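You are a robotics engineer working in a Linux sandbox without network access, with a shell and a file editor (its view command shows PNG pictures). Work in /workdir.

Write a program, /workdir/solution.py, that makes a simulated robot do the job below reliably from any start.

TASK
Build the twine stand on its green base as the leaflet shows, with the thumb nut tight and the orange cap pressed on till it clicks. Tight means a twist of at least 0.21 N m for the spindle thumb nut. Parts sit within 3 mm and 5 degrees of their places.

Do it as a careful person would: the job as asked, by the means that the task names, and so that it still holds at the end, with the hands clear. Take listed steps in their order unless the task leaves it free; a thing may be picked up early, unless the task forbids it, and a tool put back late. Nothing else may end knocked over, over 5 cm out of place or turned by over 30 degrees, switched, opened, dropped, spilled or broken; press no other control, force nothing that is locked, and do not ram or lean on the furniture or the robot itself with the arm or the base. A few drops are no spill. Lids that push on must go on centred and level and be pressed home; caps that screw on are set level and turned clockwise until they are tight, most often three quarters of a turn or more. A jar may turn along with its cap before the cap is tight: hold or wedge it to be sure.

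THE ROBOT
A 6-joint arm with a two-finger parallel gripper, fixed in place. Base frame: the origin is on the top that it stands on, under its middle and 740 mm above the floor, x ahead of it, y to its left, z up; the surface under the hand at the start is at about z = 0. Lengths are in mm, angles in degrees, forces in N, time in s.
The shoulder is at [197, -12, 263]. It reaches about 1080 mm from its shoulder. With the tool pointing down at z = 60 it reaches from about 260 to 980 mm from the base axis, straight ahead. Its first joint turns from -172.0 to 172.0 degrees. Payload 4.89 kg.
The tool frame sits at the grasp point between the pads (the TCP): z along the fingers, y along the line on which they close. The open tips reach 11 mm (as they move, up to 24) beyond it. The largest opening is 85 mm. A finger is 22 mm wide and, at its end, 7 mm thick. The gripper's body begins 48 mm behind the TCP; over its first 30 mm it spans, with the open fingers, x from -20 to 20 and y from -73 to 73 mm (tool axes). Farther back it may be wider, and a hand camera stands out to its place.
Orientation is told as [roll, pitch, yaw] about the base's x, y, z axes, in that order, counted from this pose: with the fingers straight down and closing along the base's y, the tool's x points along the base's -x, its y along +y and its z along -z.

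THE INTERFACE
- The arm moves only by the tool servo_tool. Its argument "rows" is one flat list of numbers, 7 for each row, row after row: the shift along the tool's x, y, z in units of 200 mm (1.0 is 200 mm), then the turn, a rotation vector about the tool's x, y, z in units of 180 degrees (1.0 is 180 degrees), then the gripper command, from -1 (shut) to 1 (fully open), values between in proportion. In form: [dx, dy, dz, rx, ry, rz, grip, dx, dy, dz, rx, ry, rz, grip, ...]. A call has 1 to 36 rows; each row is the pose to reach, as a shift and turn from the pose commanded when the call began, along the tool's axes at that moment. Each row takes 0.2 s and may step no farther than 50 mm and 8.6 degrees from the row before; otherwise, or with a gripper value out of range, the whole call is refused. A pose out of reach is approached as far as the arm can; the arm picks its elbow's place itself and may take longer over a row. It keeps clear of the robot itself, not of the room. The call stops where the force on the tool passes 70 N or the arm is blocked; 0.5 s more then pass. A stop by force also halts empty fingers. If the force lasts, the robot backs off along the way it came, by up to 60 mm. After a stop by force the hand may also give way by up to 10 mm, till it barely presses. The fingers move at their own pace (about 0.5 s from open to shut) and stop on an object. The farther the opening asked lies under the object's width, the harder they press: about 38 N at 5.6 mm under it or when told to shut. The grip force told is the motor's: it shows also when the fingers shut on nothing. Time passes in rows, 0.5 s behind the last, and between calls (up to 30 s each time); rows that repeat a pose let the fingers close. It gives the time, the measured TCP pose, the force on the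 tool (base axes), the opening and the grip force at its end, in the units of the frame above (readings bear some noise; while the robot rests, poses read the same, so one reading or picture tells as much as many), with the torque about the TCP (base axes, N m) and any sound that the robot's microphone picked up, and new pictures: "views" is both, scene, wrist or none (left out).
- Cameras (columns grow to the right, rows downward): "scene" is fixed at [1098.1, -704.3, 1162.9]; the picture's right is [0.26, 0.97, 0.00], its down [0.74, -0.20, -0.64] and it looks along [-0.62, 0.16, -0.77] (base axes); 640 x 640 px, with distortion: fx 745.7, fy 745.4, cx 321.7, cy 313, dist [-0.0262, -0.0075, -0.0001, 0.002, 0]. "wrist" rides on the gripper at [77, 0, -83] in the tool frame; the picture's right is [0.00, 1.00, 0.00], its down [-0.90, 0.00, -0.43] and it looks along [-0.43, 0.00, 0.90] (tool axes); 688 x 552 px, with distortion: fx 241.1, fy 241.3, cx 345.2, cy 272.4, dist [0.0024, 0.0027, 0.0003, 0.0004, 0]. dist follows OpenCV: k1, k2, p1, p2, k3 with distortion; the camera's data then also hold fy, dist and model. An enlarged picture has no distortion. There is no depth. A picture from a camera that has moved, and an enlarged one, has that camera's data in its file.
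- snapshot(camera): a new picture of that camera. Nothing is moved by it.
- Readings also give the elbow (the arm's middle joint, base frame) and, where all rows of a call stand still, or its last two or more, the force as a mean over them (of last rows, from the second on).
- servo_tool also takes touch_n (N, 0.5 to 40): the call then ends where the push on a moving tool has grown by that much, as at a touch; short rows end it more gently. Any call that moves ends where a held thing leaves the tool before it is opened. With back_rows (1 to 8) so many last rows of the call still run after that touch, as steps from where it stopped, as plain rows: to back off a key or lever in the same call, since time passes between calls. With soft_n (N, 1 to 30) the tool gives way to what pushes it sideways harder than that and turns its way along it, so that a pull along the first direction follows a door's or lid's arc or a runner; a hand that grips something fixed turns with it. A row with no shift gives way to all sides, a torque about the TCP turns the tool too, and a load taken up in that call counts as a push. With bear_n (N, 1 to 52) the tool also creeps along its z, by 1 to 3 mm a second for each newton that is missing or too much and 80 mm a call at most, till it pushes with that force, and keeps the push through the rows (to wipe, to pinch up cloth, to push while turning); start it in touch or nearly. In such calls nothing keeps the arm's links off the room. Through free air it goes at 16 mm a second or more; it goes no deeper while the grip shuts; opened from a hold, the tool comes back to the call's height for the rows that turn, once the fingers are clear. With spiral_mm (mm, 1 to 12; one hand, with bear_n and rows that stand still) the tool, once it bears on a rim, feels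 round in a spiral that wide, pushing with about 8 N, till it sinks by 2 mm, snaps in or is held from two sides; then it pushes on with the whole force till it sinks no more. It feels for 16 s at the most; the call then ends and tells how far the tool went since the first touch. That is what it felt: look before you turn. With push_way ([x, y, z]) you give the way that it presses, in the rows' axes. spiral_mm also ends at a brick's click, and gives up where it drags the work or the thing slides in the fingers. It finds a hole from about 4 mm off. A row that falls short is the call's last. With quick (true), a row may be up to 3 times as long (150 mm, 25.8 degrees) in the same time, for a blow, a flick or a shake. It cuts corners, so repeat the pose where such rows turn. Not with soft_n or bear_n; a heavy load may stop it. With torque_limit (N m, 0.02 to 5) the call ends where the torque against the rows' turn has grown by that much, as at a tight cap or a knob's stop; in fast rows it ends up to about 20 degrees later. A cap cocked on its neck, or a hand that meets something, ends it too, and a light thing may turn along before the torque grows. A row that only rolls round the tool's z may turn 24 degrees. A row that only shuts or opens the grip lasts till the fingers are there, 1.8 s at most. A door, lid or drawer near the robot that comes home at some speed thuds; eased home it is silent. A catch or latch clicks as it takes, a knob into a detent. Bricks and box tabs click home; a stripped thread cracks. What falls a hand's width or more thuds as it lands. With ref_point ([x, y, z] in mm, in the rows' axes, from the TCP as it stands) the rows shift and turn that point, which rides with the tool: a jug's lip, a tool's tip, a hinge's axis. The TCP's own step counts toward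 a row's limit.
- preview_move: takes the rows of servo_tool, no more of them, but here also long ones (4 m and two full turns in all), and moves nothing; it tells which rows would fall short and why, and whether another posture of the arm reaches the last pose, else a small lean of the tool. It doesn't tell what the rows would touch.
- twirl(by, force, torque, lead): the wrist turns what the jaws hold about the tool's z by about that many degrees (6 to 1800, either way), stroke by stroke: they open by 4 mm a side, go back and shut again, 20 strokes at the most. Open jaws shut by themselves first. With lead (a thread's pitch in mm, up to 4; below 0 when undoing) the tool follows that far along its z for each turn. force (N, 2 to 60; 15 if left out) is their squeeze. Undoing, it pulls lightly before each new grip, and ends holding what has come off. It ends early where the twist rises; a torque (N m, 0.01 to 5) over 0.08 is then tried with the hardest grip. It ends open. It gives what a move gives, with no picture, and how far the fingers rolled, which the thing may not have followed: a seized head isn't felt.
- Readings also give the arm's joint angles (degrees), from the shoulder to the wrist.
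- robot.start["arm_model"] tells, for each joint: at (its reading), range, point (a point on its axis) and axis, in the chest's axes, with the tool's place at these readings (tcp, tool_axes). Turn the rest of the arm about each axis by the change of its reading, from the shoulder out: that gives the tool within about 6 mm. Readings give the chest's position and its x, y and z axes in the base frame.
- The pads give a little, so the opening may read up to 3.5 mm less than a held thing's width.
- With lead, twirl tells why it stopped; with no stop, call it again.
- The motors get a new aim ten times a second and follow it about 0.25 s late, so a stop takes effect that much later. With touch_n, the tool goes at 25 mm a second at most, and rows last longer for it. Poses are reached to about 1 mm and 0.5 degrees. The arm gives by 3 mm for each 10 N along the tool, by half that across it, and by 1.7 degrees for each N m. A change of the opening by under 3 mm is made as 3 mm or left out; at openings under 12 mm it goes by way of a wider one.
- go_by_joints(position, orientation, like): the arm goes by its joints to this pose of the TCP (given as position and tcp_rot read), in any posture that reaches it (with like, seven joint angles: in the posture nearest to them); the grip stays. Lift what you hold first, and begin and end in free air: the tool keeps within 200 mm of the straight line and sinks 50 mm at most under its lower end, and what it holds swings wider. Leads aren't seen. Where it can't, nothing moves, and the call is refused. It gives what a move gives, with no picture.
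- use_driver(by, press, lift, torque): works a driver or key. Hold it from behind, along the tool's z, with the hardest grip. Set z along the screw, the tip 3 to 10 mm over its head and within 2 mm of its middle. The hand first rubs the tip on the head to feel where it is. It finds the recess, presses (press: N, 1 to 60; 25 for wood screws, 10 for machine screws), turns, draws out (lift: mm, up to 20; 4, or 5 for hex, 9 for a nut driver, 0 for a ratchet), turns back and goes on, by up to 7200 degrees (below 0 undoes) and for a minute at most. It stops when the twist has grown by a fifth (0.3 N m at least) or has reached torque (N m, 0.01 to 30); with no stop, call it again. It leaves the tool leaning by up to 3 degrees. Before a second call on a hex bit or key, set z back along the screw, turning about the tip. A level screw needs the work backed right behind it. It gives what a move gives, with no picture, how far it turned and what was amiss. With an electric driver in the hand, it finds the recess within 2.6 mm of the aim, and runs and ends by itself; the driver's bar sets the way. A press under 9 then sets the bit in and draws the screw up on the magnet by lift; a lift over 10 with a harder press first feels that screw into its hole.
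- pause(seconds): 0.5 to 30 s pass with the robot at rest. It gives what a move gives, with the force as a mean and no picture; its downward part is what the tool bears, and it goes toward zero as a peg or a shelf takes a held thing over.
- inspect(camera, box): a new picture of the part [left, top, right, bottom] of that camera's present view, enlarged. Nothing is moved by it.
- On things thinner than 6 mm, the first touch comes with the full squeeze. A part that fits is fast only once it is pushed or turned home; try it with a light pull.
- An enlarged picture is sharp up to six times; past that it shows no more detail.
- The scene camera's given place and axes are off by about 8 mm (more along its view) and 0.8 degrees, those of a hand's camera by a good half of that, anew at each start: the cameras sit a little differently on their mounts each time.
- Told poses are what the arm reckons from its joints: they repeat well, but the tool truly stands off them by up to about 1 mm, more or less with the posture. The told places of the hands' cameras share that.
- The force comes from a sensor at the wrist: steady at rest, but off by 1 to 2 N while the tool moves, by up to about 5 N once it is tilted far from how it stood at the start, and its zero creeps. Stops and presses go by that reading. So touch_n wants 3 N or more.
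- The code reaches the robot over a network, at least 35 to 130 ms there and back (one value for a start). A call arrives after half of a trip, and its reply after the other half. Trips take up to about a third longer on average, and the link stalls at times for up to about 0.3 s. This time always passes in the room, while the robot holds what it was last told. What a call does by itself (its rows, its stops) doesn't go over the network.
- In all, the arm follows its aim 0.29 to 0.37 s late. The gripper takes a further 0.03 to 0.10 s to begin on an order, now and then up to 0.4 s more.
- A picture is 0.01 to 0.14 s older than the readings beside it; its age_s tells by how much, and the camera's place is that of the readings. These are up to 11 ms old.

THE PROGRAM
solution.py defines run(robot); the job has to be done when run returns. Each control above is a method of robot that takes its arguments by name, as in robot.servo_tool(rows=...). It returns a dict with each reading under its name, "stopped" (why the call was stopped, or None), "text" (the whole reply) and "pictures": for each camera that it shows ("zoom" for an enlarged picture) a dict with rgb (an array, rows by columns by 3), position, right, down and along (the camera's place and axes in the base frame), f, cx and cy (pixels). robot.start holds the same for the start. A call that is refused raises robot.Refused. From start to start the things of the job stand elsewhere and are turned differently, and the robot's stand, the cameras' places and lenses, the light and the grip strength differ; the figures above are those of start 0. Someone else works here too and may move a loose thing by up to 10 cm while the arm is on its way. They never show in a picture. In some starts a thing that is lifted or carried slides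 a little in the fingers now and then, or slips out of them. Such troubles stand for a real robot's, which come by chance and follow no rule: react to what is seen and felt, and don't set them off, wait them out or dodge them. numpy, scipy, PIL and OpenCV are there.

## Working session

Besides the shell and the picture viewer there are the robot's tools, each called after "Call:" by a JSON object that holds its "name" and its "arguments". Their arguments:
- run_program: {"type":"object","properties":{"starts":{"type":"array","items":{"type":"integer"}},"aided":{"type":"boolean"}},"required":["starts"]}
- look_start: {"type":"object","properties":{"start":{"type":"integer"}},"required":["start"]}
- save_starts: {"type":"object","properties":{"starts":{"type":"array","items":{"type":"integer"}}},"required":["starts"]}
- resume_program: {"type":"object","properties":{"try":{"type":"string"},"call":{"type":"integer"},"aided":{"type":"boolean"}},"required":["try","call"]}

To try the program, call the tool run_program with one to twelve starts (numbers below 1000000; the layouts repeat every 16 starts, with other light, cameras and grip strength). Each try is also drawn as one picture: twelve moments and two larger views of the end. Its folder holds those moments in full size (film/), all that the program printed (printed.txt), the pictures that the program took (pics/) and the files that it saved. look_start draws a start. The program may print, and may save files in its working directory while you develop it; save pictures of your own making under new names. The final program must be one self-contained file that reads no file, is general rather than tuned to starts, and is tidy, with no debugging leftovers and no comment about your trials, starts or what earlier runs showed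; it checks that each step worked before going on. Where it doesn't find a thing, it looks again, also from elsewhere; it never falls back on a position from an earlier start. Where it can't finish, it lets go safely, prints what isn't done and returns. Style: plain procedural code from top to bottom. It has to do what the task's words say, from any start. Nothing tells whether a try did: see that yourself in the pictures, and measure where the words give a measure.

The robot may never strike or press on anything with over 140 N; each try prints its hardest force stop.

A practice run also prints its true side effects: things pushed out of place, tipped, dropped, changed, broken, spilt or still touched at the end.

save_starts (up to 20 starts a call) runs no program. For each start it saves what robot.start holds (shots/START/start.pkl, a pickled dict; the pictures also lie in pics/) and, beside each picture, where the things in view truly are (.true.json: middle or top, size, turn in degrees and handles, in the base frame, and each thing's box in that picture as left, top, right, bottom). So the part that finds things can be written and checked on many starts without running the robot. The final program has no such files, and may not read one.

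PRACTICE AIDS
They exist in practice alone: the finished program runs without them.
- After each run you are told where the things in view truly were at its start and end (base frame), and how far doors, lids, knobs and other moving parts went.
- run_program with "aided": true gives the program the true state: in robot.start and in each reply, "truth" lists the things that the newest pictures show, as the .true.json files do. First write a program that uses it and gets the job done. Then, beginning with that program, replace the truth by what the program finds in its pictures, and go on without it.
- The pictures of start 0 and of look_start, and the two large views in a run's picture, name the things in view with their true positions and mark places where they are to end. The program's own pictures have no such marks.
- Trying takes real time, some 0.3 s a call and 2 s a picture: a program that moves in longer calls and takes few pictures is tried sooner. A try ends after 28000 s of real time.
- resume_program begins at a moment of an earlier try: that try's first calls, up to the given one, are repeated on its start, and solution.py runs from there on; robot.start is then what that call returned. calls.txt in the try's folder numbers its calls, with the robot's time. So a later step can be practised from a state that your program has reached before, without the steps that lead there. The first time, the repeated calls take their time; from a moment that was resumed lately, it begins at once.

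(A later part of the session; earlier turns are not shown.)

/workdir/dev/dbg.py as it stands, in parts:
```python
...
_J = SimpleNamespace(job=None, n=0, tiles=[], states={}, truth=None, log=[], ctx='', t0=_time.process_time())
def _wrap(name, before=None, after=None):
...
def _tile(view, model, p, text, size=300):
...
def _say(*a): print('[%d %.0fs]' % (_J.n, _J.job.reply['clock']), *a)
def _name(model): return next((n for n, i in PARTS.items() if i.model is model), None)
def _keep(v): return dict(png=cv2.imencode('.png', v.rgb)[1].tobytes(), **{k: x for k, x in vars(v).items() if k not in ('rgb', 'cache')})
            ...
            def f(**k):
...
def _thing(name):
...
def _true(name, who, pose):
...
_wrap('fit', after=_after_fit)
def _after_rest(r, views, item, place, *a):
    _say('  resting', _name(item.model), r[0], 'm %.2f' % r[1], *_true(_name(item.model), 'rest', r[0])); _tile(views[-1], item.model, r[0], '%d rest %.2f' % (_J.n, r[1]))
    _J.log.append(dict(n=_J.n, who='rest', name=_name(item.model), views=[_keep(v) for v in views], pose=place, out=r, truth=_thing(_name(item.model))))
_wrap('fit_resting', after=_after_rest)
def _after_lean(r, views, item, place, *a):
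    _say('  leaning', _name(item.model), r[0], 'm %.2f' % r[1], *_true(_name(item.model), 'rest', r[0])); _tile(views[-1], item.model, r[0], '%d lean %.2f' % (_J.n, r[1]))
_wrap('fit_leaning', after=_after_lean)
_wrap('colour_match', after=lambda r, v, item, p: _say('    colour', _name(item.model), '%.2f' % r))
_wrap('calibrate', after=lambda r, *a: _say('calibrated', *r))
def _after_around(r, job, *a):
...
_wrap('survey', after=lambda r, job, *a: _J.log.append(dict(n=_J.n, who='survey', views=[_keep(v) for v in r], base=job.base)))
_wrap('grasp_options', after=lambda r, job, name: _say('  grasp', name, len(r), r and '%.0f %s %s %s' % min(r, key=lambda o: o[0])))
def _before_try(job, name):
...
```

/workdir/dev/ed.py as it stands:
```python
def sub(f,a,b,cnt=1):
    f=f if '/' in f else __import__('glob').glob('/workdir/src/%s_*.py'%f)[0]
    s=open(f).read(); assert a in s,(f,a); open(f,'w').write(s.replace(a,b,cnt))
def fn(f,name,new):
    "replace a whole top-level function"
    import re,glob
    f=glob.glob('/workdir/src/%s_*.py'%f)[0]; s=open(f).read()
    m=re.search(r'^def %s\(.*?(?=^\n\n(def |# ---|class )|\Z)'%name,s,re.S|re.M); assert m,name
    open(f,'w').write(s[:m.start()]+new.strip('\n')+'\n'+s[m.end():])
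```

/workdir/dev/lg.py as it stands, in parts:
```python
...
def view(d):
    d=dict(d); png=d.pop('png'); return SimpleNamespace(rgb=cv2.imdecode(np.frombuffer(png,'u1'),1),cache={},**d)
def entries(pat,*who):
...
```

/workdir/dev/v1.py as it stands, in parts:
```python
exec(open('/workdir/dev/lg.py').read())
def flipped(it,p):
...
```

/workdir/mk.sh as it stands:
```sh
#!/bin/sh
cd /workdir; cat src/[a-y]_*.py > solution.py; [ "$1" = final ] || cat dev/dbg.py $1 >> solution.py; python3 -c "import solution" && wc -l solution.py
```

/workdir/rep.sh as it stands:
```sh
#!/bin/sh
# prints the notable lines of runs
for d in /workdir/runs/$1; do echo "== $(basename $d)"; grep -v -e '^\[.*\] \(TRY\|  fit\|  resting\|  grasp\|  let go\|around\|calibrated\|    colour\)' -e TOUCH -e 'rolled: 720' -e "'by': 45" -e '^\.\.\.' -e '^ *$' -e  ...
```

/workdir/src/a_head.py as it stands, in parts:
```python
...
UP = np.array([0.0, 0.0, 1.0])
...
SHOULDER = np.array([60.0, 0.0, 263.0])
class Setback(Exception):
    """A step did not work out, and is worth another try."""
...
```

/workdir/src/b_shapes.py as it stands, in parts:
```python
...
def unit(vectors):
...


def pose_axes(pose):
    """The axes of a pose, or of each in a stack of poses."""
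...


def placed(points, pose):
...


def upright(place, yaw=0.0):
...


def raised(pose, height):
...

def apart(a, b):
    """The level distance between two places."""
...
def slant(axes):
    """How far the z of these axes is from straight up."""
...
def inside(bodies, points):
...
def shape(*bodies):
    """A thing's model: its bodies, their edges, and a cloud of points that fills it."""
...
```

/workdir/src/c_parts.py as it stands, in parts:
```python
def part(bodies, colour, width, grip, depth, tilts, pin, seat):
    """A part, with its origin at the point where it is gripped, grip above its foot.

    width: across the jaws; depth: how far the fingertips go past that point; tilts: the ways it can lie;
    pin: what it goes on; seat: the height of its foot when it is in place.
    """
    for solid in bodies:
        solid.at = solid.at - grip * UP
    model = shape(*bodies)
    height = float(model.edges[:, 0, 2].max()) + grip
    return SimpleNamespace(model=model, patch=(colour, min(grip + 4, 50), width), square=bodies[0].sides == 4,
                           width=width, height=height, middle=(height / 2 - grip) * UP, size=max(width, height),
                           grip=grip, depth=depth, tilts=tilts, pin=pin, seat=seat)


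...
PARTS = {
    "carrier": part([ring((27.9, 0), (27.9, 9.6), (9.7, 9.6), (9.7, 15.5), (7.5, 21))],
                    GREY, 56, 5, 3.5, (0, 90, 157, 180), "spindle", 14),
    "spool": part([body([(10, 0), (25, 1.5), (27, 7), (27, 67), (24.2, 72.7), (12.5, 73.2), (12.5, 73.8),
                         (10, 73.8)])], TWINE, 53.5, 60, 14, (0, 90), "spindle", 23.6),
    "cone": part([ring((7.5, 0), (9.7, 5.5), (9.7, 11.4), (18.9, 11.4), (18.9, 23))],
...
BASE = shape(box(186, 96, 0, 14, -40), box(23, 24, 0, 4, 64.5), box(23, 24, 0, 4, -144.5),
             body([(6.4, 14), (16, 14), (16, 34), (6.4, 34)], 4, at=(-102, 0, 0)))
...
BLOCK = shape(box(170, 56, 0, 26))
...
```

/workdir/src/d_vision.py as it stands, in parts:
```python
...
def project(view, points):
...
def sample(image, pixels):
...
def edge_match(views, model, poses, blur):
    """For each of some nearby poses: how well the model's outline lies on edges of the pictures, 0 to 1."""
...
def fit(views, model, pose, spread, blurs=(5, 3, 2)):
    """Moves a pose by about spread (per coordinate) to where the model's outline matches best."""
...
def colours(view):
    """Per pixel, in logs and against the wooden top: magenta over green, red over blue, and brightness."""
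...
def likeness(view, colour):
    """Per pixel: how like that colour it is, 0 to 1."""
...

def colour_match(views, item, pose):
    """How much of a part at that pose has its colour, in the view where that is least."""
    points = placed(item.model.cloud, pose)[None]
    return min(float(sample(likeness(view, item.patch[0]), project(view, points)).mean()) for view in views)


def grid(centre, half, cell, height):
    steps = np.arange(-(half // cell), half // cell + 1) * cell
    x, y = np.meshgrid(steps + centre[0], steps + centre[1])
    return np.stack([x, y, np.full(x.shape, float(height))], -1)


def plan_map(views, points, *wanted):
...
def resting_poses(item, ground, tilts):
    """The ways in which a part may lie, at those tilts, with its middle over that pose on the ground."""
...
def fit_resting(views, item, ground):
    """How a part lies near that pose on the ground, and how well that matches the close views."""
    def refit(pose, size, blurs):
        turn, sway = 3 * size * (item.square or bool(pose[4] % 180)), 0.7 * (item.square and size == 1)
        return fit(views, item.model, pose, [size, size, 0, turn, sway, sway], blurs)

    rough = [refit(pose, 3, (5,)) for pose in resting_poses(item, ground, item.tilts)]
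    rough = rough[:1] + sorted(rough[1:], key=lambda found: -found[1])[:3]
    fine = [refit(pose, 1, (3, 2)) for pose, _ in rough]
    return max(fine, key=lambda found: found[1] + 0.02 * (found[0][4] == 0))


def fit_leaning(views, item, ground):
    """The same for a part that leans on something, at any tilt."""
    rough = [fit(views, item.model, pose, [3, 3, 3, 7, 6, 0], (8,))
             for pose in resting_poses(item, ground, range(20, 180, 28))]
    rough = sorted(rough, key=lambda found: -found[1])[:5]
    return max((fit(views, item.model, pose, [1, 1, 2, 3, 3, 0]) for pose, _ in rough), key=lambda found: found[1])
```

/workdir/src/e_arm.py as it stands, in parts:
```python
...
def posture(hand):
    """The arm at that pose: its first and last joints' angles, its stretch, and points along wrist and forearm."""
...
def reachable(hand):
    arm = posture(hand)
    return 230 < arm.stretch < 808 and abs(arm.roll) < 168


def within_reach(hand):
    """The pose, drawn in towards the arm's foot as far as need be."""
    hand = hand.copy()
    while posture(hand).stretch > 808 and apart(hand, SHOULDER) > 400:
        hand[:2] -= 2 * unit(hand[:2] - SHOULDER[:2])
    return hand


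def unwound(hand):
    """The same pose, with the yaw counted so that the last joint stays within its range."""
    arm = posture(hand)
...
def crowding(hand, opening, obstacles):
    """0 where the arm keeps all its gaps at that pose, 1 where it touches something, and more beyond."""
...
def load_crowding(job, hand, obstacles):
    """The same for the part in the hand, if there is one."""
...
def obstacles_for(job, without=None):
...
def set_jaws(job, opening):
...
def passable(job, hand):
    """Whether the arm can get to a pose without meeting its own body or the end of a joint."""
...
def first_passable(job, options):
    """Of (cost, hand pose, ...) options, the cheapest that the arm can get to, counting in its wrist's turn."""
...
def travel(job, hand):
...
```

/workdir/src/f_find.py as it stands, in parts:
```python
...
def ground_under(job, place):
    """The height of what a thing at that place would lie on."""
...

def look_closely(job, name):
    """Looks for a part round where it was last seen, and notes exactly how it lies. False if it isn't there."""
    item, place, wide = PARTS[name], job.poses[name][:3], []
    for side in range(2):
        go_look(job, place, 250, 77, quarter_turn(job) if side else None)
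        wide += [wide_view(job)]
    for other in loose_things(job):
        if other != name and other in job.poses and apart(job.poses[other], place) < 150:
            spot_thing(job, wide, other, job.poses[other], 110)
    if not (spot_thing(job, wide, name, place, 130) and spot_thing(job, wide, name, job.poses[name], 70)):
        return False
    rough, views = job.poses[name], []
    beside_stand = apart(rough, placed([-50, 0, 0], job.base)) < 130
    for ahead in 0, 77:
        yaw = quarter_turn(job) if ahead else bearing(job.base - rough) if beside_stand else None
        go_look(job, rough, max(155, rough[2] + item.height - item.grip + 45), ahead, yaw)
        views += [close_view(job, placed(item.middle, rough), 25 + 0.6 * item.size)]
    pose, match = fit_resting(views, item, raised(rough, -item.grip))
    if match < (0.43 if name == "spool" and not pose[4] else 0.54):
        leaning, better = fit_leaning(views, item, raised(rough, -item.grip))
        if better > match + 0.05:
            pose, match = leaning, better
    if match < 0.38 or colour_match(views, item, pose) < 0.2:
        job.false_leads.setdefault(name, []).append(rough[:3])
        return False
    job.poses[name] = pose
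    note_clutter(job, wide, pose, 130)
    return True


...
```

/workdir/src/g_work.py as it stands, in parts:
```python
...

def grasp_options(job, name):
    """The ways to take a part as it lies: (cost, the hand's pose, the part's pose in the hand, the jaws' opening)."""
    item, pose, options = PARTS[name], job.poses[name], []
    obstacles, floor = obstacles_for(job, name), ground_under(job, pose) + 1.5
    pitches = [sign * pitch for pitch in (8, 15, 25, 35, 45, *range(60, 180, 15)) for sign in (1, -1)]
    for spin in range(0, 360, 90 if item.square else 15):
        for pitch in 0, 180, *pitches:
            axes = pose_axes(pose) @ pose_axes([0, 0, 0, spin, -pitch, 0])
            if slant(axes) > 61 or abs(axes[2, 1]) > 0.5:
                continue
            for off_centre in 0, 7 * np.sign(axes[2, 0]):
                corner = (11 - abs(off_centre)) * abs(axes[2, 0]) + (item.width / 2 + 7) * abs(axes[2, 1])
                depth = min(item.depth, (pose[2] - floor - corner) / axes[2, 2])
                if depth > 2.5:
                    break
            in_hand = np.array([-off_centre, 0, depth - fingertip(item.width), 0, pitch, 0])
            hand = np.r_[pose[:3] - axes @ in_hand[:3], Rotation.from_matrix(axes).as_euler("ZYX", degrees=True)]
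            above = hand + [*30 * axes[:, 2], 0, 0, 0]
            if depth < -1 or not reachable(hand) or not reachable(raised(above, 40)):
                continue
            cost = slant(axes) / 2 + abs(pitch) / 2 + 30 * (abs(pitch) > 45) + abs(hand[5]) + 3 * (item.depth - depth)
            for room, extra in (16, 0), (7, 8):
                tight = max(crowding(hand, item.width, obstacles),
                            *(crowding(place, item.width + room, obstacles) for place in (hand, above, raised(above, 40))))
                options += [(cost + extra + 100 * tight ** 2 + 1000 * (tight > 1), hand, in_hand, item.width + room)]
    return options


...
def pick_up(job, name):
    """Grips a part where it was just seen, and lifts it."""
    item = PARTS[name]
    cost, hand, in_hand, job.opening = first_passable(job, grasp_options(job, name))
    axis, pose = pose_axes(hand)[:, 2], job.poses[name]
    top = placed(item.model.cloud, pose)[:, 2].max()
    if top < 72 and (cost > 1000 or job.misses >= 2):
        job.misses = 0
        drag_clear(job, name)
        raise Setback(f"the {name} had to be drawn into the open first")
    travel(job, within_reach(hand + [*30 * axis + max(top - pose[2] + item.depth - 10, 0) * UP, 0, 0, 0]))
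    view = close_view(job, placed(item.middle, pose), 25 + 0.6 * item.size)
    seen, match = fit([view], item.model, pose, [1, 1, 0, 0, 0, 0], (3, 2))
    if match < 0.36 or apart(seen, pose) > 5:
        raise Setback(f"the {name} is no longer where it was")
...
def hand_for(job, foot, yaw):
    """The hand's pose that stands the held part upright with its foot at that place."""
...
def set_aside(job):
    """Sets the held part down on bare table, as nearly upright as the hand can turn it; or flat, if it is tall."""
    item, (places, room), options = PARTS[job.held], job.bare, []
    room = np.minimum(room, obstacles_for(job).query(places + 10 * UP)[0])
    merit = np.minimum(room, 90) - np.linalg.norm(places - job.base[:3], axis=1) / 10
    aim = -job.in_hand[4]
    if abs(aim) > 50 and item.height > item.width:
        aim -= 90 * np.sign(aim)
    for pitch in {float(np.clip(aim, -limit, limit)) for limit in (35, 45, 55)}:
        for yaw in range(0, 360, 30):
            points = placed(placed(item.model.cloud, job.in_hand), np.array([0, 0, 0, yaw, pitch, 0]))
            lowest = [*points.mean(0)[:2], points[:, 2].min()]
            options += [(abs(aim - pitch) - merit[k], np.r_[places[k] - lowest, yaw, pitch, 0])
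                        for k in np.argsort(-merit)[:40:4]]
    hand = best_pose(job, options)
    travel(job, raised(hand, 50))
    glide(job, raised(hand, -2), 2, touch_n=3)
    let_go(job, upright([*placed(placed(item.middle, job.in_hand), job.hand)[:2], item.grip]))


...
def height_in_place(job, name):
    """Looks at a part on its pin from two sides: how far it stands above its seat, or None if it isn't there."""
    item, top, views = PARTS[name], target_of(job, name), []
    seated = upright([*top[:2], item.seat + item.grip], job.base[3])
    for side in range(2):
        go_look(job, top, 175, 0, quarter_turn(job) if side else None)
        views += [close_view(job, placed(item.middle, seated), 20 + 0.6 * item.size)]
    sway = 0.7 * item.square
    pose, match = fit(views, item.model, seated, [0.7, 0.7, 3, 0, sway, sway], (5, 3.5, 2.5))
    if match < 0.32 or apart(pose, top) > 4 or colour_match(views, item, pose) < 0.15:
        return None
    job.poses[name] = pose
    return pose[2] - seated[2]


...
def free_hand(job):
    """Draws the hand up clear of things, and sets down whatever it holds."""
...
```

```bash
cd /workdir && cat > /tmp/e.py <<'E'
exec(open('/workdir/dev/ed.py').read())
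sub('d','''    return max(fine, key=lambda found: found[1] + 0.02 * (found[0][4] == 0))''','''    # Upside down, a part shows all the edges that it shows upright and more, so that way round gets a head start.
    return max(fine, key=lambda found: found[1] + {0: 0.02, 180: 0.08}.get(round(found[0][4]), 0))''')
sub('d','''    rough = rough[:1] + sorted(rough[1:], key=lambda found: -found[1])[:3]
    fine = [refit(pose, 1, (3, 2)) for pose, _ in rough]
''','''    fine = [refit(pose, 1, (3, 2)) for rank, (pose, _) in enumerate(sorted(rough, key=lambda found: -found[1]))
            if rank < 3 or not round(pose[4]) % 180]
''')
fn('d','fit_leaning','''
def fits_leaning(views, item, ground):
    """Likely poses, with their matches, of a part that leans on something at any tilt."""
    rough = [fit(views, item.model, pose, [3, 3, 3, 7, 6, 0], (8,))
             for pose in resting_poses(item, ground, range(20, 180, 28))]
    rough = sorted(rough, key=lambda found: -found[1])[:8]
    return [fit(views, item.model, pose, [1, 1, 2, 3, 3, 0]) for pose, _ in rough]
''')
sub('f','''    if match < (0.43 if name == "spool" and not pose[4] else 0.54):
        leaning, better = fit_leaning(views, item, raised(rough, -item.grip))
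        if better > match + 0.05:
            pose, match = leaning, better
    if match < 0.38 or''','''    if match < (0.45 if name == "spool" else 0.54):
        for leaning, better in fits_leaning(views, item, raised(rough, -item.grip)):
            lowest = min(placed(item.model.cloud, leaning), key=lambda point: point[2])
            if better - 0.04 > match and abs(lowest[2] - ground_under(job, lowest)) < 3.5:
                pose, match = leaning, better - 0.04
    if match < 0.4 or''')
sub('e','return 230 < arm.stretch < 808','return 160 < arm.stretch < 808')
fn('e','within_reach','''
def within_reach(hand):
    """The pose, drawn in towards the arm's foot or moved out from it as far as need be."""
    hand, outward = hand.copy(), unit(hand[:2] - SHOULDER[:2])
    while posture(hand).stretch > 808 and apart(hand, SHOULDER) > 400:
        hand[:2] -= 2 * outward
    while posture(hand).stretch < 200 and apart(hand, SHOULDER) < 400:
        hand[:2] += 2 * outward
    return hand
''')
sub('g','''def grasp_options(job, name):
    """The ways to take a part as it lies: (cost, the hand's pose, the part's pose in the hand, the jaws' opening)."""
    item, pose, options = PARTS[name], job.poses[name], []
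''','''def grasp_options(job, name, pose):
    """The ways to take a part at that pose: (cost, the hand's pose, that pose, its pose in the hand, the opening)."""
    item, options = PARTS[name], []
''')
sub('g','''1000 * (tight > 1), hand, in_hand, item.width + room)]''','''1000 * (tight > 1), hand, pose, in_hand,
                             item.width + room)]''')
sub('g','''    item = PARTS[name]
    cost, hand, in_hand, job.opening = first_passable(job, grasp_options(job, name))
    axis, pose = pose_axes(hand)[:, 2], job.poses[name]
    top = placed(item.model.cloud, pose)[:, 2].max()
''','''    item, pose = PARTS[name], job.poses[name]
    options = grasp_options(job, name, pose)
    if item.reversible and slant(pose_axes(pose)) > 30:
        options += grasp_options(job, name, np.r_[placed(2 * item.middle, pose), pose[3:] + [0, 180, 0]])
    cost, hand, pose, in_hand, job.opening = first_passable(job, options)
    axis, top = pose_axes(hand)[:, 2], placed(item.model.cloud, pose)[:, 2].max()
''')
sub('c','''                           grip=grip, depth=depth, tilts=tilts, pin=pin, seat=seat)''','''                           reversible=len(bodies) == 1 and 180 not in tilts,
                           grip=grip, depth=depth, tilts=tilts, pin=pin, seat=seat)''')
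sub('g','''    merit = np.minimum(room, 90) - np.linalg.norm(places - job.base[:3], axis=1) / 10
''','''    awkward = np.abs(np.linalg.norm((places - SHOULDER)[:, :2], axis=1) - 600)
    merit = np.minimum(room, 110) - (np.linalg.norm(places - job.base[:3], axis=1) + awkward) / 10
''')
sub('/workdir/dev/dbg.py',"""def _after_lean(r, views, item, place, *a):
""","""def _after_lean(r, views, item, place, *a):
    r = max(r, key=lambda f: f[1])
""")
sub('/workdir/dev/dbg.py',"'fit_leaning'","'fits_leaning'")
sub('/workdir/dev/dbg.py',"lambda r, job, name: _say('  grasp', name, len(r), r and '%.0f %s %s %s' %","lambda r, job, name, p: _say('  grasp', name, len(r), r and '%.0f %s %.0s%s %s' %")
sub('/workdir/dev/lg.py',"cache={},**d","cache={},**{'table':None,**d}")
E
python3 /tmp/e.py; cat > dev/drop.py <<'E'
_dropped = set(); _put_on = put_on
def put_on(job, name):
    if name in _dropped: return _put_on(job, name)
    _dropped.add(name)
    rnd = np.random.default_rng(int(abs(job.lens.f[0]) * 1000) + len(_dropped)); obstacles = obstacles_for(job)
    for _ in range(1000):
        place = placed([rnd.uniform(-150, 70), rnd.uniform(-65, 65), rnd.uniform(25, 90)], job.base)
        hand = hand_for(job, place, rnd.uniform(0, 360)); hand[4] += rnd.normal() * 15
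        if reachable(hand) and crowding(hand, PARTS[name].width + 14, obstacles) < 0.5 and load_crowding(job, hand, obstacles) < 0.7 and passable(job, hand): break
    travel(job, hand)
    job.held = None; job.poses[name] = upright([*placed(job.in_hand[:3], job.hand)[:2], PARTS[name].grip])
    set_jaws(job, PARTS[name].width + 14); job.robot.pause(seconds=2)
    free_hand(job)
    _J.truth = job.robot.snapshot(camera='wrist').get('truth'); t = _thing(name)
    print('DROP', name, t and (((np.array(t['centre']) - job.base[:3]) @ pose_axes(job.base)).round(), t['tilt']))
    raise Setback('dropped on purpose')
E
./mk.sh dev/drop.py
```

```text
1269 solution.py
```

Call:
{"name": "run_program", "arguments": {"starts": [3,2,4,15], "aided": true}}

```text
start 3: the program ran to its end; ended at 1111 s after 612 calls; force stops 0; side effects: none; picture: runs/023_start3/film.png
truly, at the start (base frame, mm): spool carrier middle [781.0, 10.0, 11.0], turned 67.0 degrees; twine spool middle [688.0, -34.0, 37.0], turned 146.0 degrees; centring cone middle [924.0, -302.0, 12.0], turned -25.0 degrees; square guide post middle [686.0, -293.0, 61.0], turned 173.0 degrees; guide pulley middle [413.0, -430.0, 7.0], turned -86.0 degrees; drag weight middle [783.0, -338.0, 6.0], turned 127.0 degrees; spindle thumb nut middle [451.0, -174.0, 8.0], turned 16.0 degrees; post cap middle [455.0, -245.0, 9.0], turned 142.0 degrees; large round battery middle [316.0, -338.0, 31.0], turned -180.0 degrees; medium round battery middle [382.0, -298.0, 25.0], turned -130.0 degrees; large round battery middle [316.0, -263.0, 31.0], turned 155.0 degrees; battery leaflet middle [144.0, -527.0, 133.0], turned -180.0 degrees; medium round battery middle [382.0, -223.0, 25.0], turned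 -155.0 degrees; battery case lid middle [144.0, -343.0, 43.0], turned -180.0 degrees; large round battery middle [316.0, -188.0, 31.0], turned 130.0 degrees; twine stand leaflet middle [714.0, -484.0, 133.0], turned 179.0 degrees
truly, at the end (base frame, mm): spool carrier middle [704.0, -188.0, 25.0], turned -178.0 degrees; twine spool middle [704.0, -189.0, 61.0], turned -91.0 degrees; centring cone middle [667.0, -28.0, 12.0], turned -46.0 degrees; square guide post middle [686.0, -293.0, 61.0], turned 173.0 degrees; guide pulley middle [413.0, -430.0, 7.0], turned -86.0 degrees; drag weight middle [783.0, -338.0, 6.0], turned 127.0 degrees; spindle thumb nut middle [451.0, -174.0, 8.0], turned 16.0 degrees; post cap middle [455.0, -245.0, 9.0], turned 142.0 degrees; drilled beech block middle [636.0, -287.0, 13.0], turned 173.0 degrees; medium round battery middle [382.0, -223.0, 25.0], turned -155.0 degrees; large round battery middle [316.0, -188.0, 31.0], turned 130.0 degrees; medium round battery middle [382.0, -298.0, 25.0], turned -130.0 degrees
                                                                                                                                                                                                                                                                                                                                                                                                                                                                                                                                                                                                                                                                                                                                                                                                                                                                                                                                                                                                                                                                                                                                                                                                                                                                                                                                                                         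                                                                                                                                                                                                                                                                                                                                                                                                                                                                                                                                                                                                                                                                                                                                                                                                                                                                                                                                                                                                                                                                                                                                                                                                        
cpu 353 calls 612

start 2: the program ran to its end; ended at 1142 s after 624 calls; force stops 0; side effects: none; picture: runs/023_start2/film.png
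truly, at the start (base frame, mm): spool carrier middle [554.0, -128.0, 11.0], turned -108.0 degrees; twine spool middle [797.0, -231.0, 37.0], turned -102.0 degrees; centring cone middle [750.0, -427.0, 12.0], turned 101.0 degrees; square guide post middle [623.0, -429.0, 61.0], turned 177.0 degrees; guide pulley middle [349.0, -170.0, 7.0], turned -7.0 degrees; drag weight middle [711.0, -331.0, 6.0], turned -21.0 degrees; spindle thumb nut middle [352.0, -359.0, 8.0], turned -119.0 degrees; post cap middle [570.0, -343.0, 9.0], turned 166.0 degrees; large round battery middle [217.0, -388.0, 31.0], turned 180.0 degrees; medium round battery middle [283.0, -348.0, 25.0], turned -130.0 degrees; large round battery middle [217.0, -313.0, 31.0], turned 155.0 degrees; medium round battery middle [283.0, -273.0, 25.0], turned -155.0 degrees; large round battery middle [217.0, -238.0, 31.0], turned 130.0 degrees; battery leaflet middle [45.0, -577.0, 133.0], turned 180.0 degrees; battery case lid middle [45.0, -393.0, 43.0], turned 180.0 degrees; twine stand leaflet middle [565.0, -577.0, 133.0], turned 180.0 degrees
truly, at the end (base frame, mm): spool carrier middle [605.0, -238.0, 25.0], turned -121.0 degrees; twine spool middle [606.0, -238.0, 61.0], turned -31.0 degrees; centring cone middle [677.0, -52.0, 12.0], turned -15.0 degrees; square guide post middle [623.0, -429.0, 61.0], turned 177.0 degrees; guide pulley middle [349.0, -170.0, 7.0], turned -7.0 degrees; drag weight middle [711.0, -331.0, 6.0], turned -21.0 degrees; spindle thumb nut middle [352.0, -359.0, 8.0], turned -119.0 degrees; post cap middle [570.0, -343.0, 9.0], turned 166.0 degrees; drilled beech block middle [573.0, -426.0, 13.0], turned 177.0 degrees
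                                                                                                                                                                                                                                                                                                                                                                                                                                                                                                                                                                                                                                                                                                                                                                                                                                                                                                                                                                                                                                                                                                                                                                                                                                                                                                                                                                                                                                                                                                                                                                                                                                                                                                                                                                                                                                                                                                                                                                                                                                                                                                                                                                                                                                                                                                                                                                                                                                                                                                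                                                                                 
cpu 377 calls 624

start 4: the program ran to its end; ended at 608 s after 545 calls; force stops 0; side effects: none; picture: runs/023_start4/film.png
truly, at the start (base frame, mm): spool carrier middle [307.0, -747.0, 11.0], turned 49.0 degrees; twine spool middle [493.0, -660.0, 37.0], turned -5.0 degrees; centring cone middle [248.0, -794.0, 12.0], turned -141.0 degrees; square guide post middle [195.0, -695.0, 61.0], turned 127.0 degrees; guide pulley middle [384.0, -511.0, 7.0], turned 139.0 degrees; drag weight middle [259.0, -388.0, 6.0], turned -95.0 degrees; spindle thumb nut middle [383.0, -654.0, 8.0], turned 34.0 degrees; post cap middle [60.0, -450.0, 9.0], turned 44.0 degrees; medium round battery middle [-11.0, -411.0, 25.0], turned -175.0 degrees; medium round battery middle [42.0, -358.0, 25.0], turned 160.0 degrees; large round battery middle [-33.0, -339.0, 31.0], turned 110.0 degrees; large round battery middle [-86.0, -392.0, 31.0], turned 135.0 degrees; large round battery middle [21.0, -286.0, 31.0], turned 85.0 degrees; drilled beech block middle [164.0, -656.0, 13.0], turned 127.0 degrees; twine stand leaflet middle [27.0, -772.0, 133.0], turned 135.0 degrees; battery case lid middle [-211.0, -274.0, 43.0], turned 135.0 degrees
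truly, at the end (base frame, mm): spool carrier middle [295.0, -560.0, 25.0], turned -158.0 degrees; twine spool middle [294.0, -560.0, 61.0], turned -70.0 degrees; centring cone middle [294.0, -560.0, 99.0], turned 155.0 degrees; square guide post middle [194.0, -696.0, 61.0], turned 128.0 degrees; guide pulley middle [400.0, -483.0, 7.0], turned 115.0 degrees; drag weight middle [259.0, -388.0, 6.0], turned -95.0 degrees; spindle thumb nut middle [109.0, -71.0, 15.0], turned -40.0 degrees; post cap middle [60.0, -450.0, 9.0], turned 44.0 degrees; drilled beech block middle [164.0, -656.0, 13.0], turned 128.0 degrees; twine stand leaflet middle [27.0, -772.0, 133.0], turned 135.0 degrees
                                                                                                                                                                                                                                                                                                                                                                                                                                                                                                                                                                                                                                                                                                                                                                                                                                                                                                                                                                                                                                                                                                                                                                                                                                                                                                                                                                                                                                                                                                                                                                                                                                                                                                                                                                    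                                                                                                                                                                                                                                                                                                                                                                                                                                                                                                                                                                                                                                                                                                                                                                                                             
cpu 182 calls 545

start 15: the program ran to its end; ended at 1482 s after 752 calls; force stops 1, the hardest at 70 N; side effects: tw nut on the floor; picture: runs/023_start15/film.png
truly, at the start (base frame, mm): spool carrier middle [617.0, -14.0, 11.0], turned 34.0 degrees; twine spool middle [761.0, -263.0, 37.0], turned -66.0 degrees; centring cone middle [379.0, -105.0, 12.0], turned 176.0 degrees; square guide post middle [585.0, -322.0, 61.0], turned 179.0 degrees; guide pulley middle [673.0, -295.0, 7.0], turned -58.0 degrees; drag weight middle [495.0, -70.0, 6.0], turned -105.0 degrees; spindle thumb nut middle [339.0, -398.0, 8.0], turned -159.0 degrees; post cap middle [720.0, -100.0, 9.0], turned -15.0 degrees
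truly, at the end (base frame, mm): spool carrier middle [654.0, -188.0, 25.0], turned 53.0 degrees; twine spool middle [654.0, -188.0, 61.0], turned -172.0 degrees; centring cone middle [654.0, -188.0, 99.0], turned 8.0 degrees; square guide post middle [585.0, -322.0, 61.0], turned 179.0 degrees; guide pulley middle [673.0, -295.0, 7.0], turned -58.0 degrees; drag weight middle [495.0, -70.0, 6.0], turned -105.0 degrees; post cap middle [730.0, -86.0, 9.0], turned -17.0 degrees; large round battery middle [265.0, -187.0, 31.0], turned 130.0 degrees; large round battery middle [265.0, -262.0, 31.0], turned 155.0 degrees; medium round battery middle [331.0, -222.0, 25.0], turned -155.0 degrees; medium round battery middle [331.0, -297.0, 25.0], turned -130.0 degrees; large round battery middle [265.0, -337.0, 31.0], turned -180.0 degrees; battery case middle [93.0, -188.0, 17.0], turned -180.0 degrees; battery case lid middle [93.0, -342.0, 43.0], turned 180.0 degrees; drilled beech block middle [535.0, -321.0, 13.0], turned 179.0 degrees; battery leaflet middle [94.0, -526.0, 133.0], turned -180.0 degrees
                                                                                                                                                                                                                                                                                                                                                                                                                                                                                                                                                                                                                                                                                                                                                                                                                                                                                                                                                                                                                                                                                                                                                                                                                                                                                                                            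                                                                                                                                                                                                                                                                                                                                                                                                                                                                                                                                                                                                                                                                                                                                                                                                                                                                                                                                                                                                                                                                                                                                                                                                                                                     
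cpu 634 calls 752
```

```bash
cd /workdir && ./rep.sh '023_*' 150 45
```

```text
== 023_start15
DROP carrier (array([ 76., -26., 19.]), 18)
[105 153s] leaning carrier [ 727.72 -212.59 10.22 -6.6 14.04 0. ] m 0.50 | true-est [-0. -0.3 3.4] tilt 18
the carrier is no longer where it was
[122 206s] leaning carrier [ 727.39 -212.68 11.75 -6.98 16.06 0. ] m 0.54 | true-est [ 0.1 -0.1 2. ] tilt 18
DROP spool (array([-210., 6., 27.]), 90)
DROP cone (array([48., 83., 19.]), 90)
 call 299 pause {'seconds': 2} [690.2, -127.3, 114.4] F [0.6, 0.5, 0.9] w 43.9 | heard: thud, thud
DROP nut (array([ 105., 529., -732.]), 180)
[340 602s] leaning nut [ 192.72 -137.49 20.22 269.5 96.01 0. ] m 0.48 | true-est [ 566.3 477.5 -752.4] tilt 180
[376 679s] leaning nut [ 196.36 -236.03 20.36 270.26 86.53 0. ] m 0.48 | true-est [ 562.6 576. -752.2] tilt 180
 call 378 {} [197.9, -287.1, 80.8] F [1.9, -0.9, 2.9] w 45.9 | stopped in row 13: the force on the tool passed its limit at 70 N (the readings are fro
the arm was held up on its way
[392 724s] leaning nut [ 203.42 -226.17 17.71 179.92 93.6 0. ] m 0.41 | true-est [ 553.6 568.2 -749.8] tilt 180
the nut had to be drawn into the open first
[413 783s] leaning nut [ 203.82 -229.8 18.79 180.2 97.18 0. ] m 0.43 | true-est [ 553.2 571.8 -751. ] tilt 180
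[450 860s] leaning nut [ 203.37 -146.87 21.54 179.74 95.86 0. ] m 0.48 | true-est [ 553.6 488.9 -753.7] tilt 180
[534 1009s] leaning nut [ 202.41 -146.32 22.46 -0.18 83.56 0. ] m 0.47 | true-est [ 558.6 488.3 -754.2] tilt 180
the nut is no longer where it was
[551 1059s] leaning nut [ 186.22 -137.4 17.56 267.98 97.34 0. ] m 0.44 | true-est [ 572.7 477.4 -749.8] tilt 180
[587 1134s] leaning nut [ 200.4 -235.96 7.56 269.87 87.15 0. ] m 0.48 | true-est [ 558.6 576. -739.5] tilt 180
[661 1273s] leaning nut [ 202.72 -146.47 23.16 0.65 83.58 0. ] m 0.48 | true-est [ 558.3 488.5 -754.9] tilt 180
[697 1357s] leaning nut [ 193.05 -236.79 29.41 90.48 94.36 0. ] m 0.51 | true-est [ 565.9 580.8 -761.6] tilt 180
the nut was not found
Not fitted: nut, post, pulley, weight, cap
cpu 634 calls 752
== 023_start2
DROP carrier (array([ 87., -38., 14.]), 6)
[104 153s] leaning carrier [ 691.51 -275.73 8.21 299.64 183.97 0. ] m 0.62 | true-est [ 0.7 -0.6 11.3] tilt 6
 call 111 {} [697.1, -289.0, 50.1] F [-0.6, -0.7, 0.6] w 44.8 | stopped in row 4: the held thing left the tool
the carrier slipped out of the fingers
[125 211s] leaning carrier [ 691.63 -268.95 7.95 112.65 176.13 0. ] m 0.63 | true-est [-0.5 -1.4 11.5] tilt 7
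the fingers missed the carrier
[146 267s] leaning carrier [ 688.23 -272.71 8.36 114.94 175.96 0. ] m 0.64 | true-est [-0.1 -0.6 11.1] tilt 7
[155 309s] SLID carrier [ 0.11 0. -16.61 0. 135. 0. ] -> [ 6.06 0. -22.71 0. 143.24 0. ] | true-est [-7.2 -0.8 9.4] tilt 6
the carrier has to be turned over first
DROP spool (array([ 4., -106., 27.]), 90)
the spool has to be turned over first
DROP cone (array([-50., 134., 12.]), 180)
the cone has to be turned over first
the cone has to be turned over first
the cone has to be turned over first
the cone has to be turned over first
the cone has to be turned over first
the cone has to be turned over first
the cone has to be turned over first
the cone has to be turned over first
the cone has to be turned over first
the cone has to be turned over first
the cone has to be turned over first
the cone could not be fitted
Not fitted: cone, nut, post, pulley, weight, cap
cpu 377 calls 624
== 023_start3
DROP carrier (array([ 86., -25., 15.]), 10)
[104 153s] leaning carrier [ 790.33 -211.99 7.04 116.61 171.89 0. ] m 0.58 | true-est [ 0. -1.7 13.4] tilt 10
 call 110 {} [798.1, -219.9, 34.5] F [1.0, 0.8, 1.9] w 46.8 | stopped in row 1: the held thing left the tool
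the fingers missed the carrier
[125 212s] leaning carrier [ 787.61 -217.54 8.6 113.13 175.19 0. ] m 0.61 | true-est [ 0.6 -0.9 10.9] tilt 8
 call 131 {} [791.3, -220.8, 33.4] F [0.0, 1.0, 1.1] w 47.2 | stopped in row 1: the held thing left the tool
the fingers missed the carrier
the carrier had to be drawn into the open first
DROP spool (array([174., -85., 27.]), 90)
DROP cone (array([ 9., 160., 12.]), 180)
the cone has to be turned over first
the cone has to be turned over first
the cone has to be turned over first
the cone has to be turned over first
the cone has to be turned over first
the cone has to be turned over first
the cone has to be turned over first
the cone has to be turned over first
the cone has to be turned over first
the cone has to be turned over first
the cone has to be turned over first
the cone could not be fitted
Not fitted: cone, nut, post, pulley, weight, cap
cpu 353 calls 612
== 023_start4
DROP carrier (array([-53., 86., 11.]), 0)
the spool is no longer where it was
DROP spool (array([ 85., -104., 27.]), 90)
[191 310s] SLID spool [ 0.09 0. -6.89 0. 45. 0. ] -> [ 0.09 -0. -7.6 0. 43.49 0. ] | true-est [-1.5 0.6 0.2] tilt 90
DROP cone (array([-71., 46., 26.]), 0)
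DROP nut (array([-478., 215., 15.]), 90)
a place is out of the arm's reach
a place is out of the arm's reach
a place is out of the arm's reach
a place is out of the arm's reach
a place is out of the arm's reach
a place is out of the arm's reach
a place is out of the arm's reach
a place is out of the arm's reach
a place is out of the arm's reach
a place is out of the arm's reach
a place is out of the arm's reach
the nut could not be fitted
Not fitted: nut, post, pulley, weight, cap
cpu 182 calls 545
```

```bash
cd /workdir && cat > /tmp/e.py <<'E'
exec(open('/workdir/dev/ed.py').read())
fn('d','colour_match','''
def colour_match(views, item, pose):
    """How much more of a part at that pose has its colour than of what lies round it, in the worst view."""
    points, leads = placed(item.model.cloud, pose), []
    for view in views:
        like, pixels = likeness(view, item.patch[0]), project(view, points)
        covered = cv2.fillConvexPoly(np.ones(like.shape, "u1"), cv2.convexHull(pixels.astype("i4")), 0)
        gap = cv2.distanceTransform(covered, cv2.DIST_L2, 3) * np.linalg.norm(pose[:3] - view.eye) / view.f[0]
        rim = (gap > 1.5) & (gap < 6)
        leads += [float(sample(like, pixels[None]).mean() - like[rim].sum() / max(rim.sum(), 1))]
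    return min(leads)
''')
fn('d','fit_resting','''
def fits_resting(views, item, ground):
    """Likely poses, with their matches, of a part that lies freely near that pose on the ground."""
    def refit(pose, size, blurs):
        turn, sway = 3 * size * (item.square or bool(pose[4] % 180)), 0.7 * (item.square and size == 1)
        return fit(views, item.model, pose, [size, size, 0, turn, sway, sway], blurs)

    rough = sorted((refit(pose, 3, (5,)) for pose in resting_poses(item, ground, item.tilts)), key=lambda f: -f[1])
    return [refit(pose, 1, (3, 2)) for rank, (pose, _) in enumerate(rough) if rank < 3 or not round(pose[4]) % 180]
''')
sub('d','"""Likely poses, with their matches, of a part that leans on something at any tilt."""','"""The same for a part that leans on something, at any tilt."""')
fn('f','ground_under','''
def ground_under(job, places):
    """The height of what a thing would lie on at a place, or at each of several."""
    places = np.asarray(places)[..., :3] * [1, 1, 0]
    height = np.zeros(places.shape[:-1])
    for model, pose, top in (BASE, job.base, 14), (BLOCK, job.poses.get("block"), 26), (BASE, job.base, 34):
        if pose is not None:
            height = np.where(inside(model.bodies, (places + (top - 2) * UP - pose[:3]) @ pose_axes(pose)), top, height)
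    return height
''')
sub('f','''def look_closely(job, name):''','''def is_credible(job, views, item, pose):
    """Whether a part at that pose would rest on the ground without sinking in, and its colour is seen there."""
    points = placed(item.model.cloud, pose)
    gaps = points[:, 2] - ground_under(job, points)
    in_block = item.square and slant(pose_axes(pose)) < 10
    return (in_block or gaps.min() < 3.5 and np.percentile(gaps, 4) > -3) and colour_match(views, item, pose) > 0.2


def make_out(job, views, name):
    """The pose of a part that close views show near its rough place, or None."""
    item = PARTS[name]
    ground, best, match = raised(job.poses[name], -item.grip), None, 0.42
    for pose, score in fits_resting(views, item, ground):
        # Upside down, a part shows the edges that it shows upright and fainter ones, so that way gets a head start.
        score += {0: 0.02, 180: 0.08}.get(round(pose[4]), 0)
        if score > match and is_credible(job, views, item, pose):
            best, match = pose, score
    for pose, score in fits_leaning(views, item, ground) if match < (0.46 if name == "spool" else 0.56) else []:
        if score - 0.04 > match and is_credible(job, views, item, pose):
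            best, match = pose, score - 0.04
    return best


def look_closely(job, name):''')
s=open('/workdir/src/f_find.py').read()
a=s.index("    pose, match = fit_resting(views"); b=s.index("        job.false_leads.setdefault")
s=s[:a]+"    pose = make_out(job, views, name)\n    if pose is None:\n"+s[b:]
s=s.replace("job.false_leads.setdefault(name, []).append(rough[:3])","job.false_leads[name] += [rough[:3]]")
open('/workdir/src/f_find.py','w').write(s)
sub('g','''            cost = slant(axes) / 2 + abs(pitch) / 2 + 30 * (abs(pitch) > 45) + abs(hand[5]) + 3 * (item.depth - depth)
''','''            cost = slant(axes) / 2 + abs(hand[5]) + 3 * (item.depth - depth)
            cost += np.interp(abs(pitch), [0, 45, 60, 120, 180], [0, 22, 60, 90, 210])
''')
s=open('/workdir/dev/dbg.py').read()
a=s.index("def _after_rest"); b=s.index("_wrap('calibrate'")
s=s[:a]+'''def _after_rest(r, job, views, name):
    item = PARTS[name]; m = 0 if r is None else float(edge_match(views, item.model, r[None], 2)[0])
    _say('  resting' if m else 'NOT MADE OUT', name, r, 'm %.2f' % m, *_true(name, 'rest', job.poses[name] if r is None else r))
    if m: _tile(views[-1], item.model, r, '%d rest %.2f' % (_J.n, m))
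    _J.log.append(dict(n=_J.n, who='rest', name=name, views=[_keep(v) for v in views], pose=job.poses[name], out=(r, m), truth=_thing(name), base=job.base, poses=dict(job.poses)))
_wrap('make_out', after=_after_rest)
_wrap('fits_leaning', after=lambda r, v, item, g: _say('  leaning', _name(item.model), *['%.0f:%.2f' % (slant(pose_axes(p)), m) for p, m in r]))
_wrap('colour_match', after=lambda r, v, item, p: r < 0.4 and _say('    colour', _name(item.model), '%.2f' % r))
'''+s[b:]
open('/workdir/dev/dbg.py','w').write(s)
E
python3 /tmp/e.py; ./mk.sh; cat > dev/v2.py <<'E'
exec(open('/workdir/dev/lg.py').read())
R={}
for e in entries('02[23]_*','rest','height_in_place'):
    it=PARTS[e['name']]; t=e['truth']; err=np.linalg.norm(np.array(t['centre'])-placed(it.middle,e['out'][0])) if t else 999
    R.setdefault((e['who'],e['name'],err<15),[]).append(colour_match(e['views'],it,e['out'][0]))
for k in sorted(R): a=np.sort(R[k]); print(k,len(a),a[:5] if k[2] else a[::-1][:6])
E
python3 dev/v2.py
```

```text
1276 solution.py
('height_in_place', 'carrier', np.False_) 3 [-0. -0. -0.]
('height_in_place', 'carrier', np.True_) 7 [0.63 0.63 0.64 0.66 0.68]
('height_in_place', 'cone', np.False_) 3 [-0. -0. -0.]
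('height_in_place', 'cone', np.True_) 5 [0.47 0.51 0.69 0.77 0.86]
('height_in_place', 'nut', np.True_) 39 [0.4  0.42 0.42 0.43 0.43]
('height_in_place', 'post', np.False_) 1 [-0.]
('height_in_place', 'post', np.True_) 1 [0.19]
('height_in_place', 'pulley', np.False_) 1 [0.06]
('height_in_place', 'pulley', np.True_) 1 [0.91]
('height_in_place', 'spool', np.False_) 6 [-0. -0. -0. -0. -0. -0.]
('height_in_place', 'spool', np.True_) 7 [0.6  0.6  0.61 0.61 0.64]
('height_in_place', 'weight', np.False_) 1 [0.07]
('rest', 'carrier', np.False_) 13 [0.36 0.33 0.33 0.27 0.26 0.24]
('rest', 'carrier', np.True_) 27 [0.52 0.59 0.61 0.65 0.66]
('rest', 'cone', np.True_) 35 [0.74 0.8  0.81 0.82 0.82]
('rest', 'nut', np.False_) 10 [ 0.26  0.26  0.25  0.08  0.   -0.11]
('rest', 'nut', np.True_) 11 [0.79 0.8  0.81 0.81 0.81]
('rest', 'post', np.True_) 2 [0.19 0.37]
('rest', 'pulley', np.True_) 2 [0.8  0.86]
('rest', 'spool', np.True_) 21 [0.56 0.56 0.56 0.58 0.58]
('rest', 'weight', np.True_) 1 [0.57]
```

```bash
cd /workdir && cat > dev/v2.py <<'E'
exec(open('/workdir/dev/lg.py').read())
R={}
for e in entries('01[79]_*','survey','rest','height_in_place'):
    if e['who']=='survey': v=e['views'][0]; colours(v); tab=v.table; continue
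    for v in e['views']: v.table=tab
    it=PARTS[e['name']]; t=e['truth']; err=np.linalg.norm(np.array(t['centre'])-placed(it.middle,e['out'][0])) if t else 999
    each=[colour_match([v],it,e['out'][0]) for v in e['views']]
    R.setdefault((e['who'],e['name'],bool(err<15)),[]).append([min(each),np.mean(each)])
for k in sorted(R): a=np.sort(R[k],axis=0); print(k,len(a),*(a[:5] if k[2] else a[::-1][:6]).T)
E
python3 dev/v2.py
```

```text
('height_in_place', 'cap', False) 1 [-0.08] [-0.05]
('height_in_place', 'cap', True) 30 [0.52 0.52 0.54 0.64 0.64] [0.63 0.64 0.67 0.68 0.7 ]
('height_in_place', 'carrier', False) 1 [-0.] [-0.]
('height_in_place', 'carrier', True) 16 [0.52 0.57 0.59 0.61 0.61] [0.53 0.62 0.62 0.63 0.64]
('height_in_place', 'cone', True) 16 [0.47 0.52 0.56 0.6  0.61] [0.61 0.65 0.65 0.68 0.68]
('height_in_place', 'nut', True) 35 [0.29 0.48 0.53 0.56 0.6 ] [0.53 0.66 0.69 0.7  0.71]
('height_in_place', 'post', False) 1 [-0.07] [-0.03]
('height_in_place', 'post', True) 16 [0.15 0.17 0.18 0.19 0.19] [0.21 0.22 0.22 0.22 0.23]
('height_in_place', 'pulley', False) 1 [0.03] [0.03]
('height_in_place', 'pulley', True) 16 [0.81 0.82 0.85 0.86 0.86] [0.83 0.84 0.87 0.88 0.88]
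('height_in_place', 'spool', True) 16 [0.39 0.46 0.6  0.6  0.61] [0.41 0.5  0.61 0.61 0.62]
('height_in_place', 'weight', True) 16 [0.32 0.4  0.4  0.49 0.54] [0.52 0.56 0.57 0.62 0.64]
('rest', 'cap', True) 27 [0.61 0.61 0.62 0.62 0.62] [0.68 0.7  0.71 0.71 0.71]
('rest', 'carrier', True) 19 [0.61 0.7  0.71 0.71 0.71] [0.65 0.72 0.73 0.73 0.74]
('rest', 'cone', True) 18 [0.71 0.8  0.8  0.82 0.82] [0.81 0.81 0.83 0.83 0.84]
('rest', 'nut', True) 21 [0.71 0.82 0.82 0.83 0.83] [0.75 0.83 0.84 0.84 0.85]
('rest', 'post', False) 1 [0.37] [0.41]
('rest', 'post', True) 17 [0.09 0.11 0.11 0.12 0.13] [0.43 0.45 0.5  0.5  0.52]
('rest', 'pulley', True) 17 [0.77 0.78 0.78 0.78 0.8 ] [0.79 0.8  0.8  0.8  0.82]
('rest', 'spool', True) 18 [0.43 0.5  0.56 0.58 0.58] [0.48 0.52 0.57 0.58 0.59]
('rest', 'weight', True) 20 [0.33 0.41 0.42 0.42 0.43] [0.52 0.52 0.55 0.57 0.58]
```

```bash
cd /workdir && cat > /tmp/e.py <<'E'
exec(open('/workdir/dev/ed.py').read())
sub('d','return min(leads)','return float(np.mean(leads))')
sub('d','leads += [float(sample(like, pixels[None]).mean() - like[rim].sum() / max(rim.sum(), 1))]','leads += [sample(like, pixels[None]).mean() - like[rim].sum() / max(rim.sum(), 1)]')
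sub('d','than of what lies round it, in the worst view.','than of what lies round it, 0 to 1.')
sub('f','colour_match(views, item, pose) > 0.2','colour_match(views, item, pose) > 0.3')
sub('g','colour_match(views, item, pose) < 0.15','colour_match(views, item, pose) < 0.12')
E
python3 /tmp/e.py; sed -i 's/if name in _dropped: return/if name in _dropped or name in ("carrier", "spool", "cone", "nut"): return/; s/rnd.normal() \* 15/rnd.normal() * 5/' dev/drop.py; ./mk.sh dev/drop.py
```

```text
1292 solution.py
```

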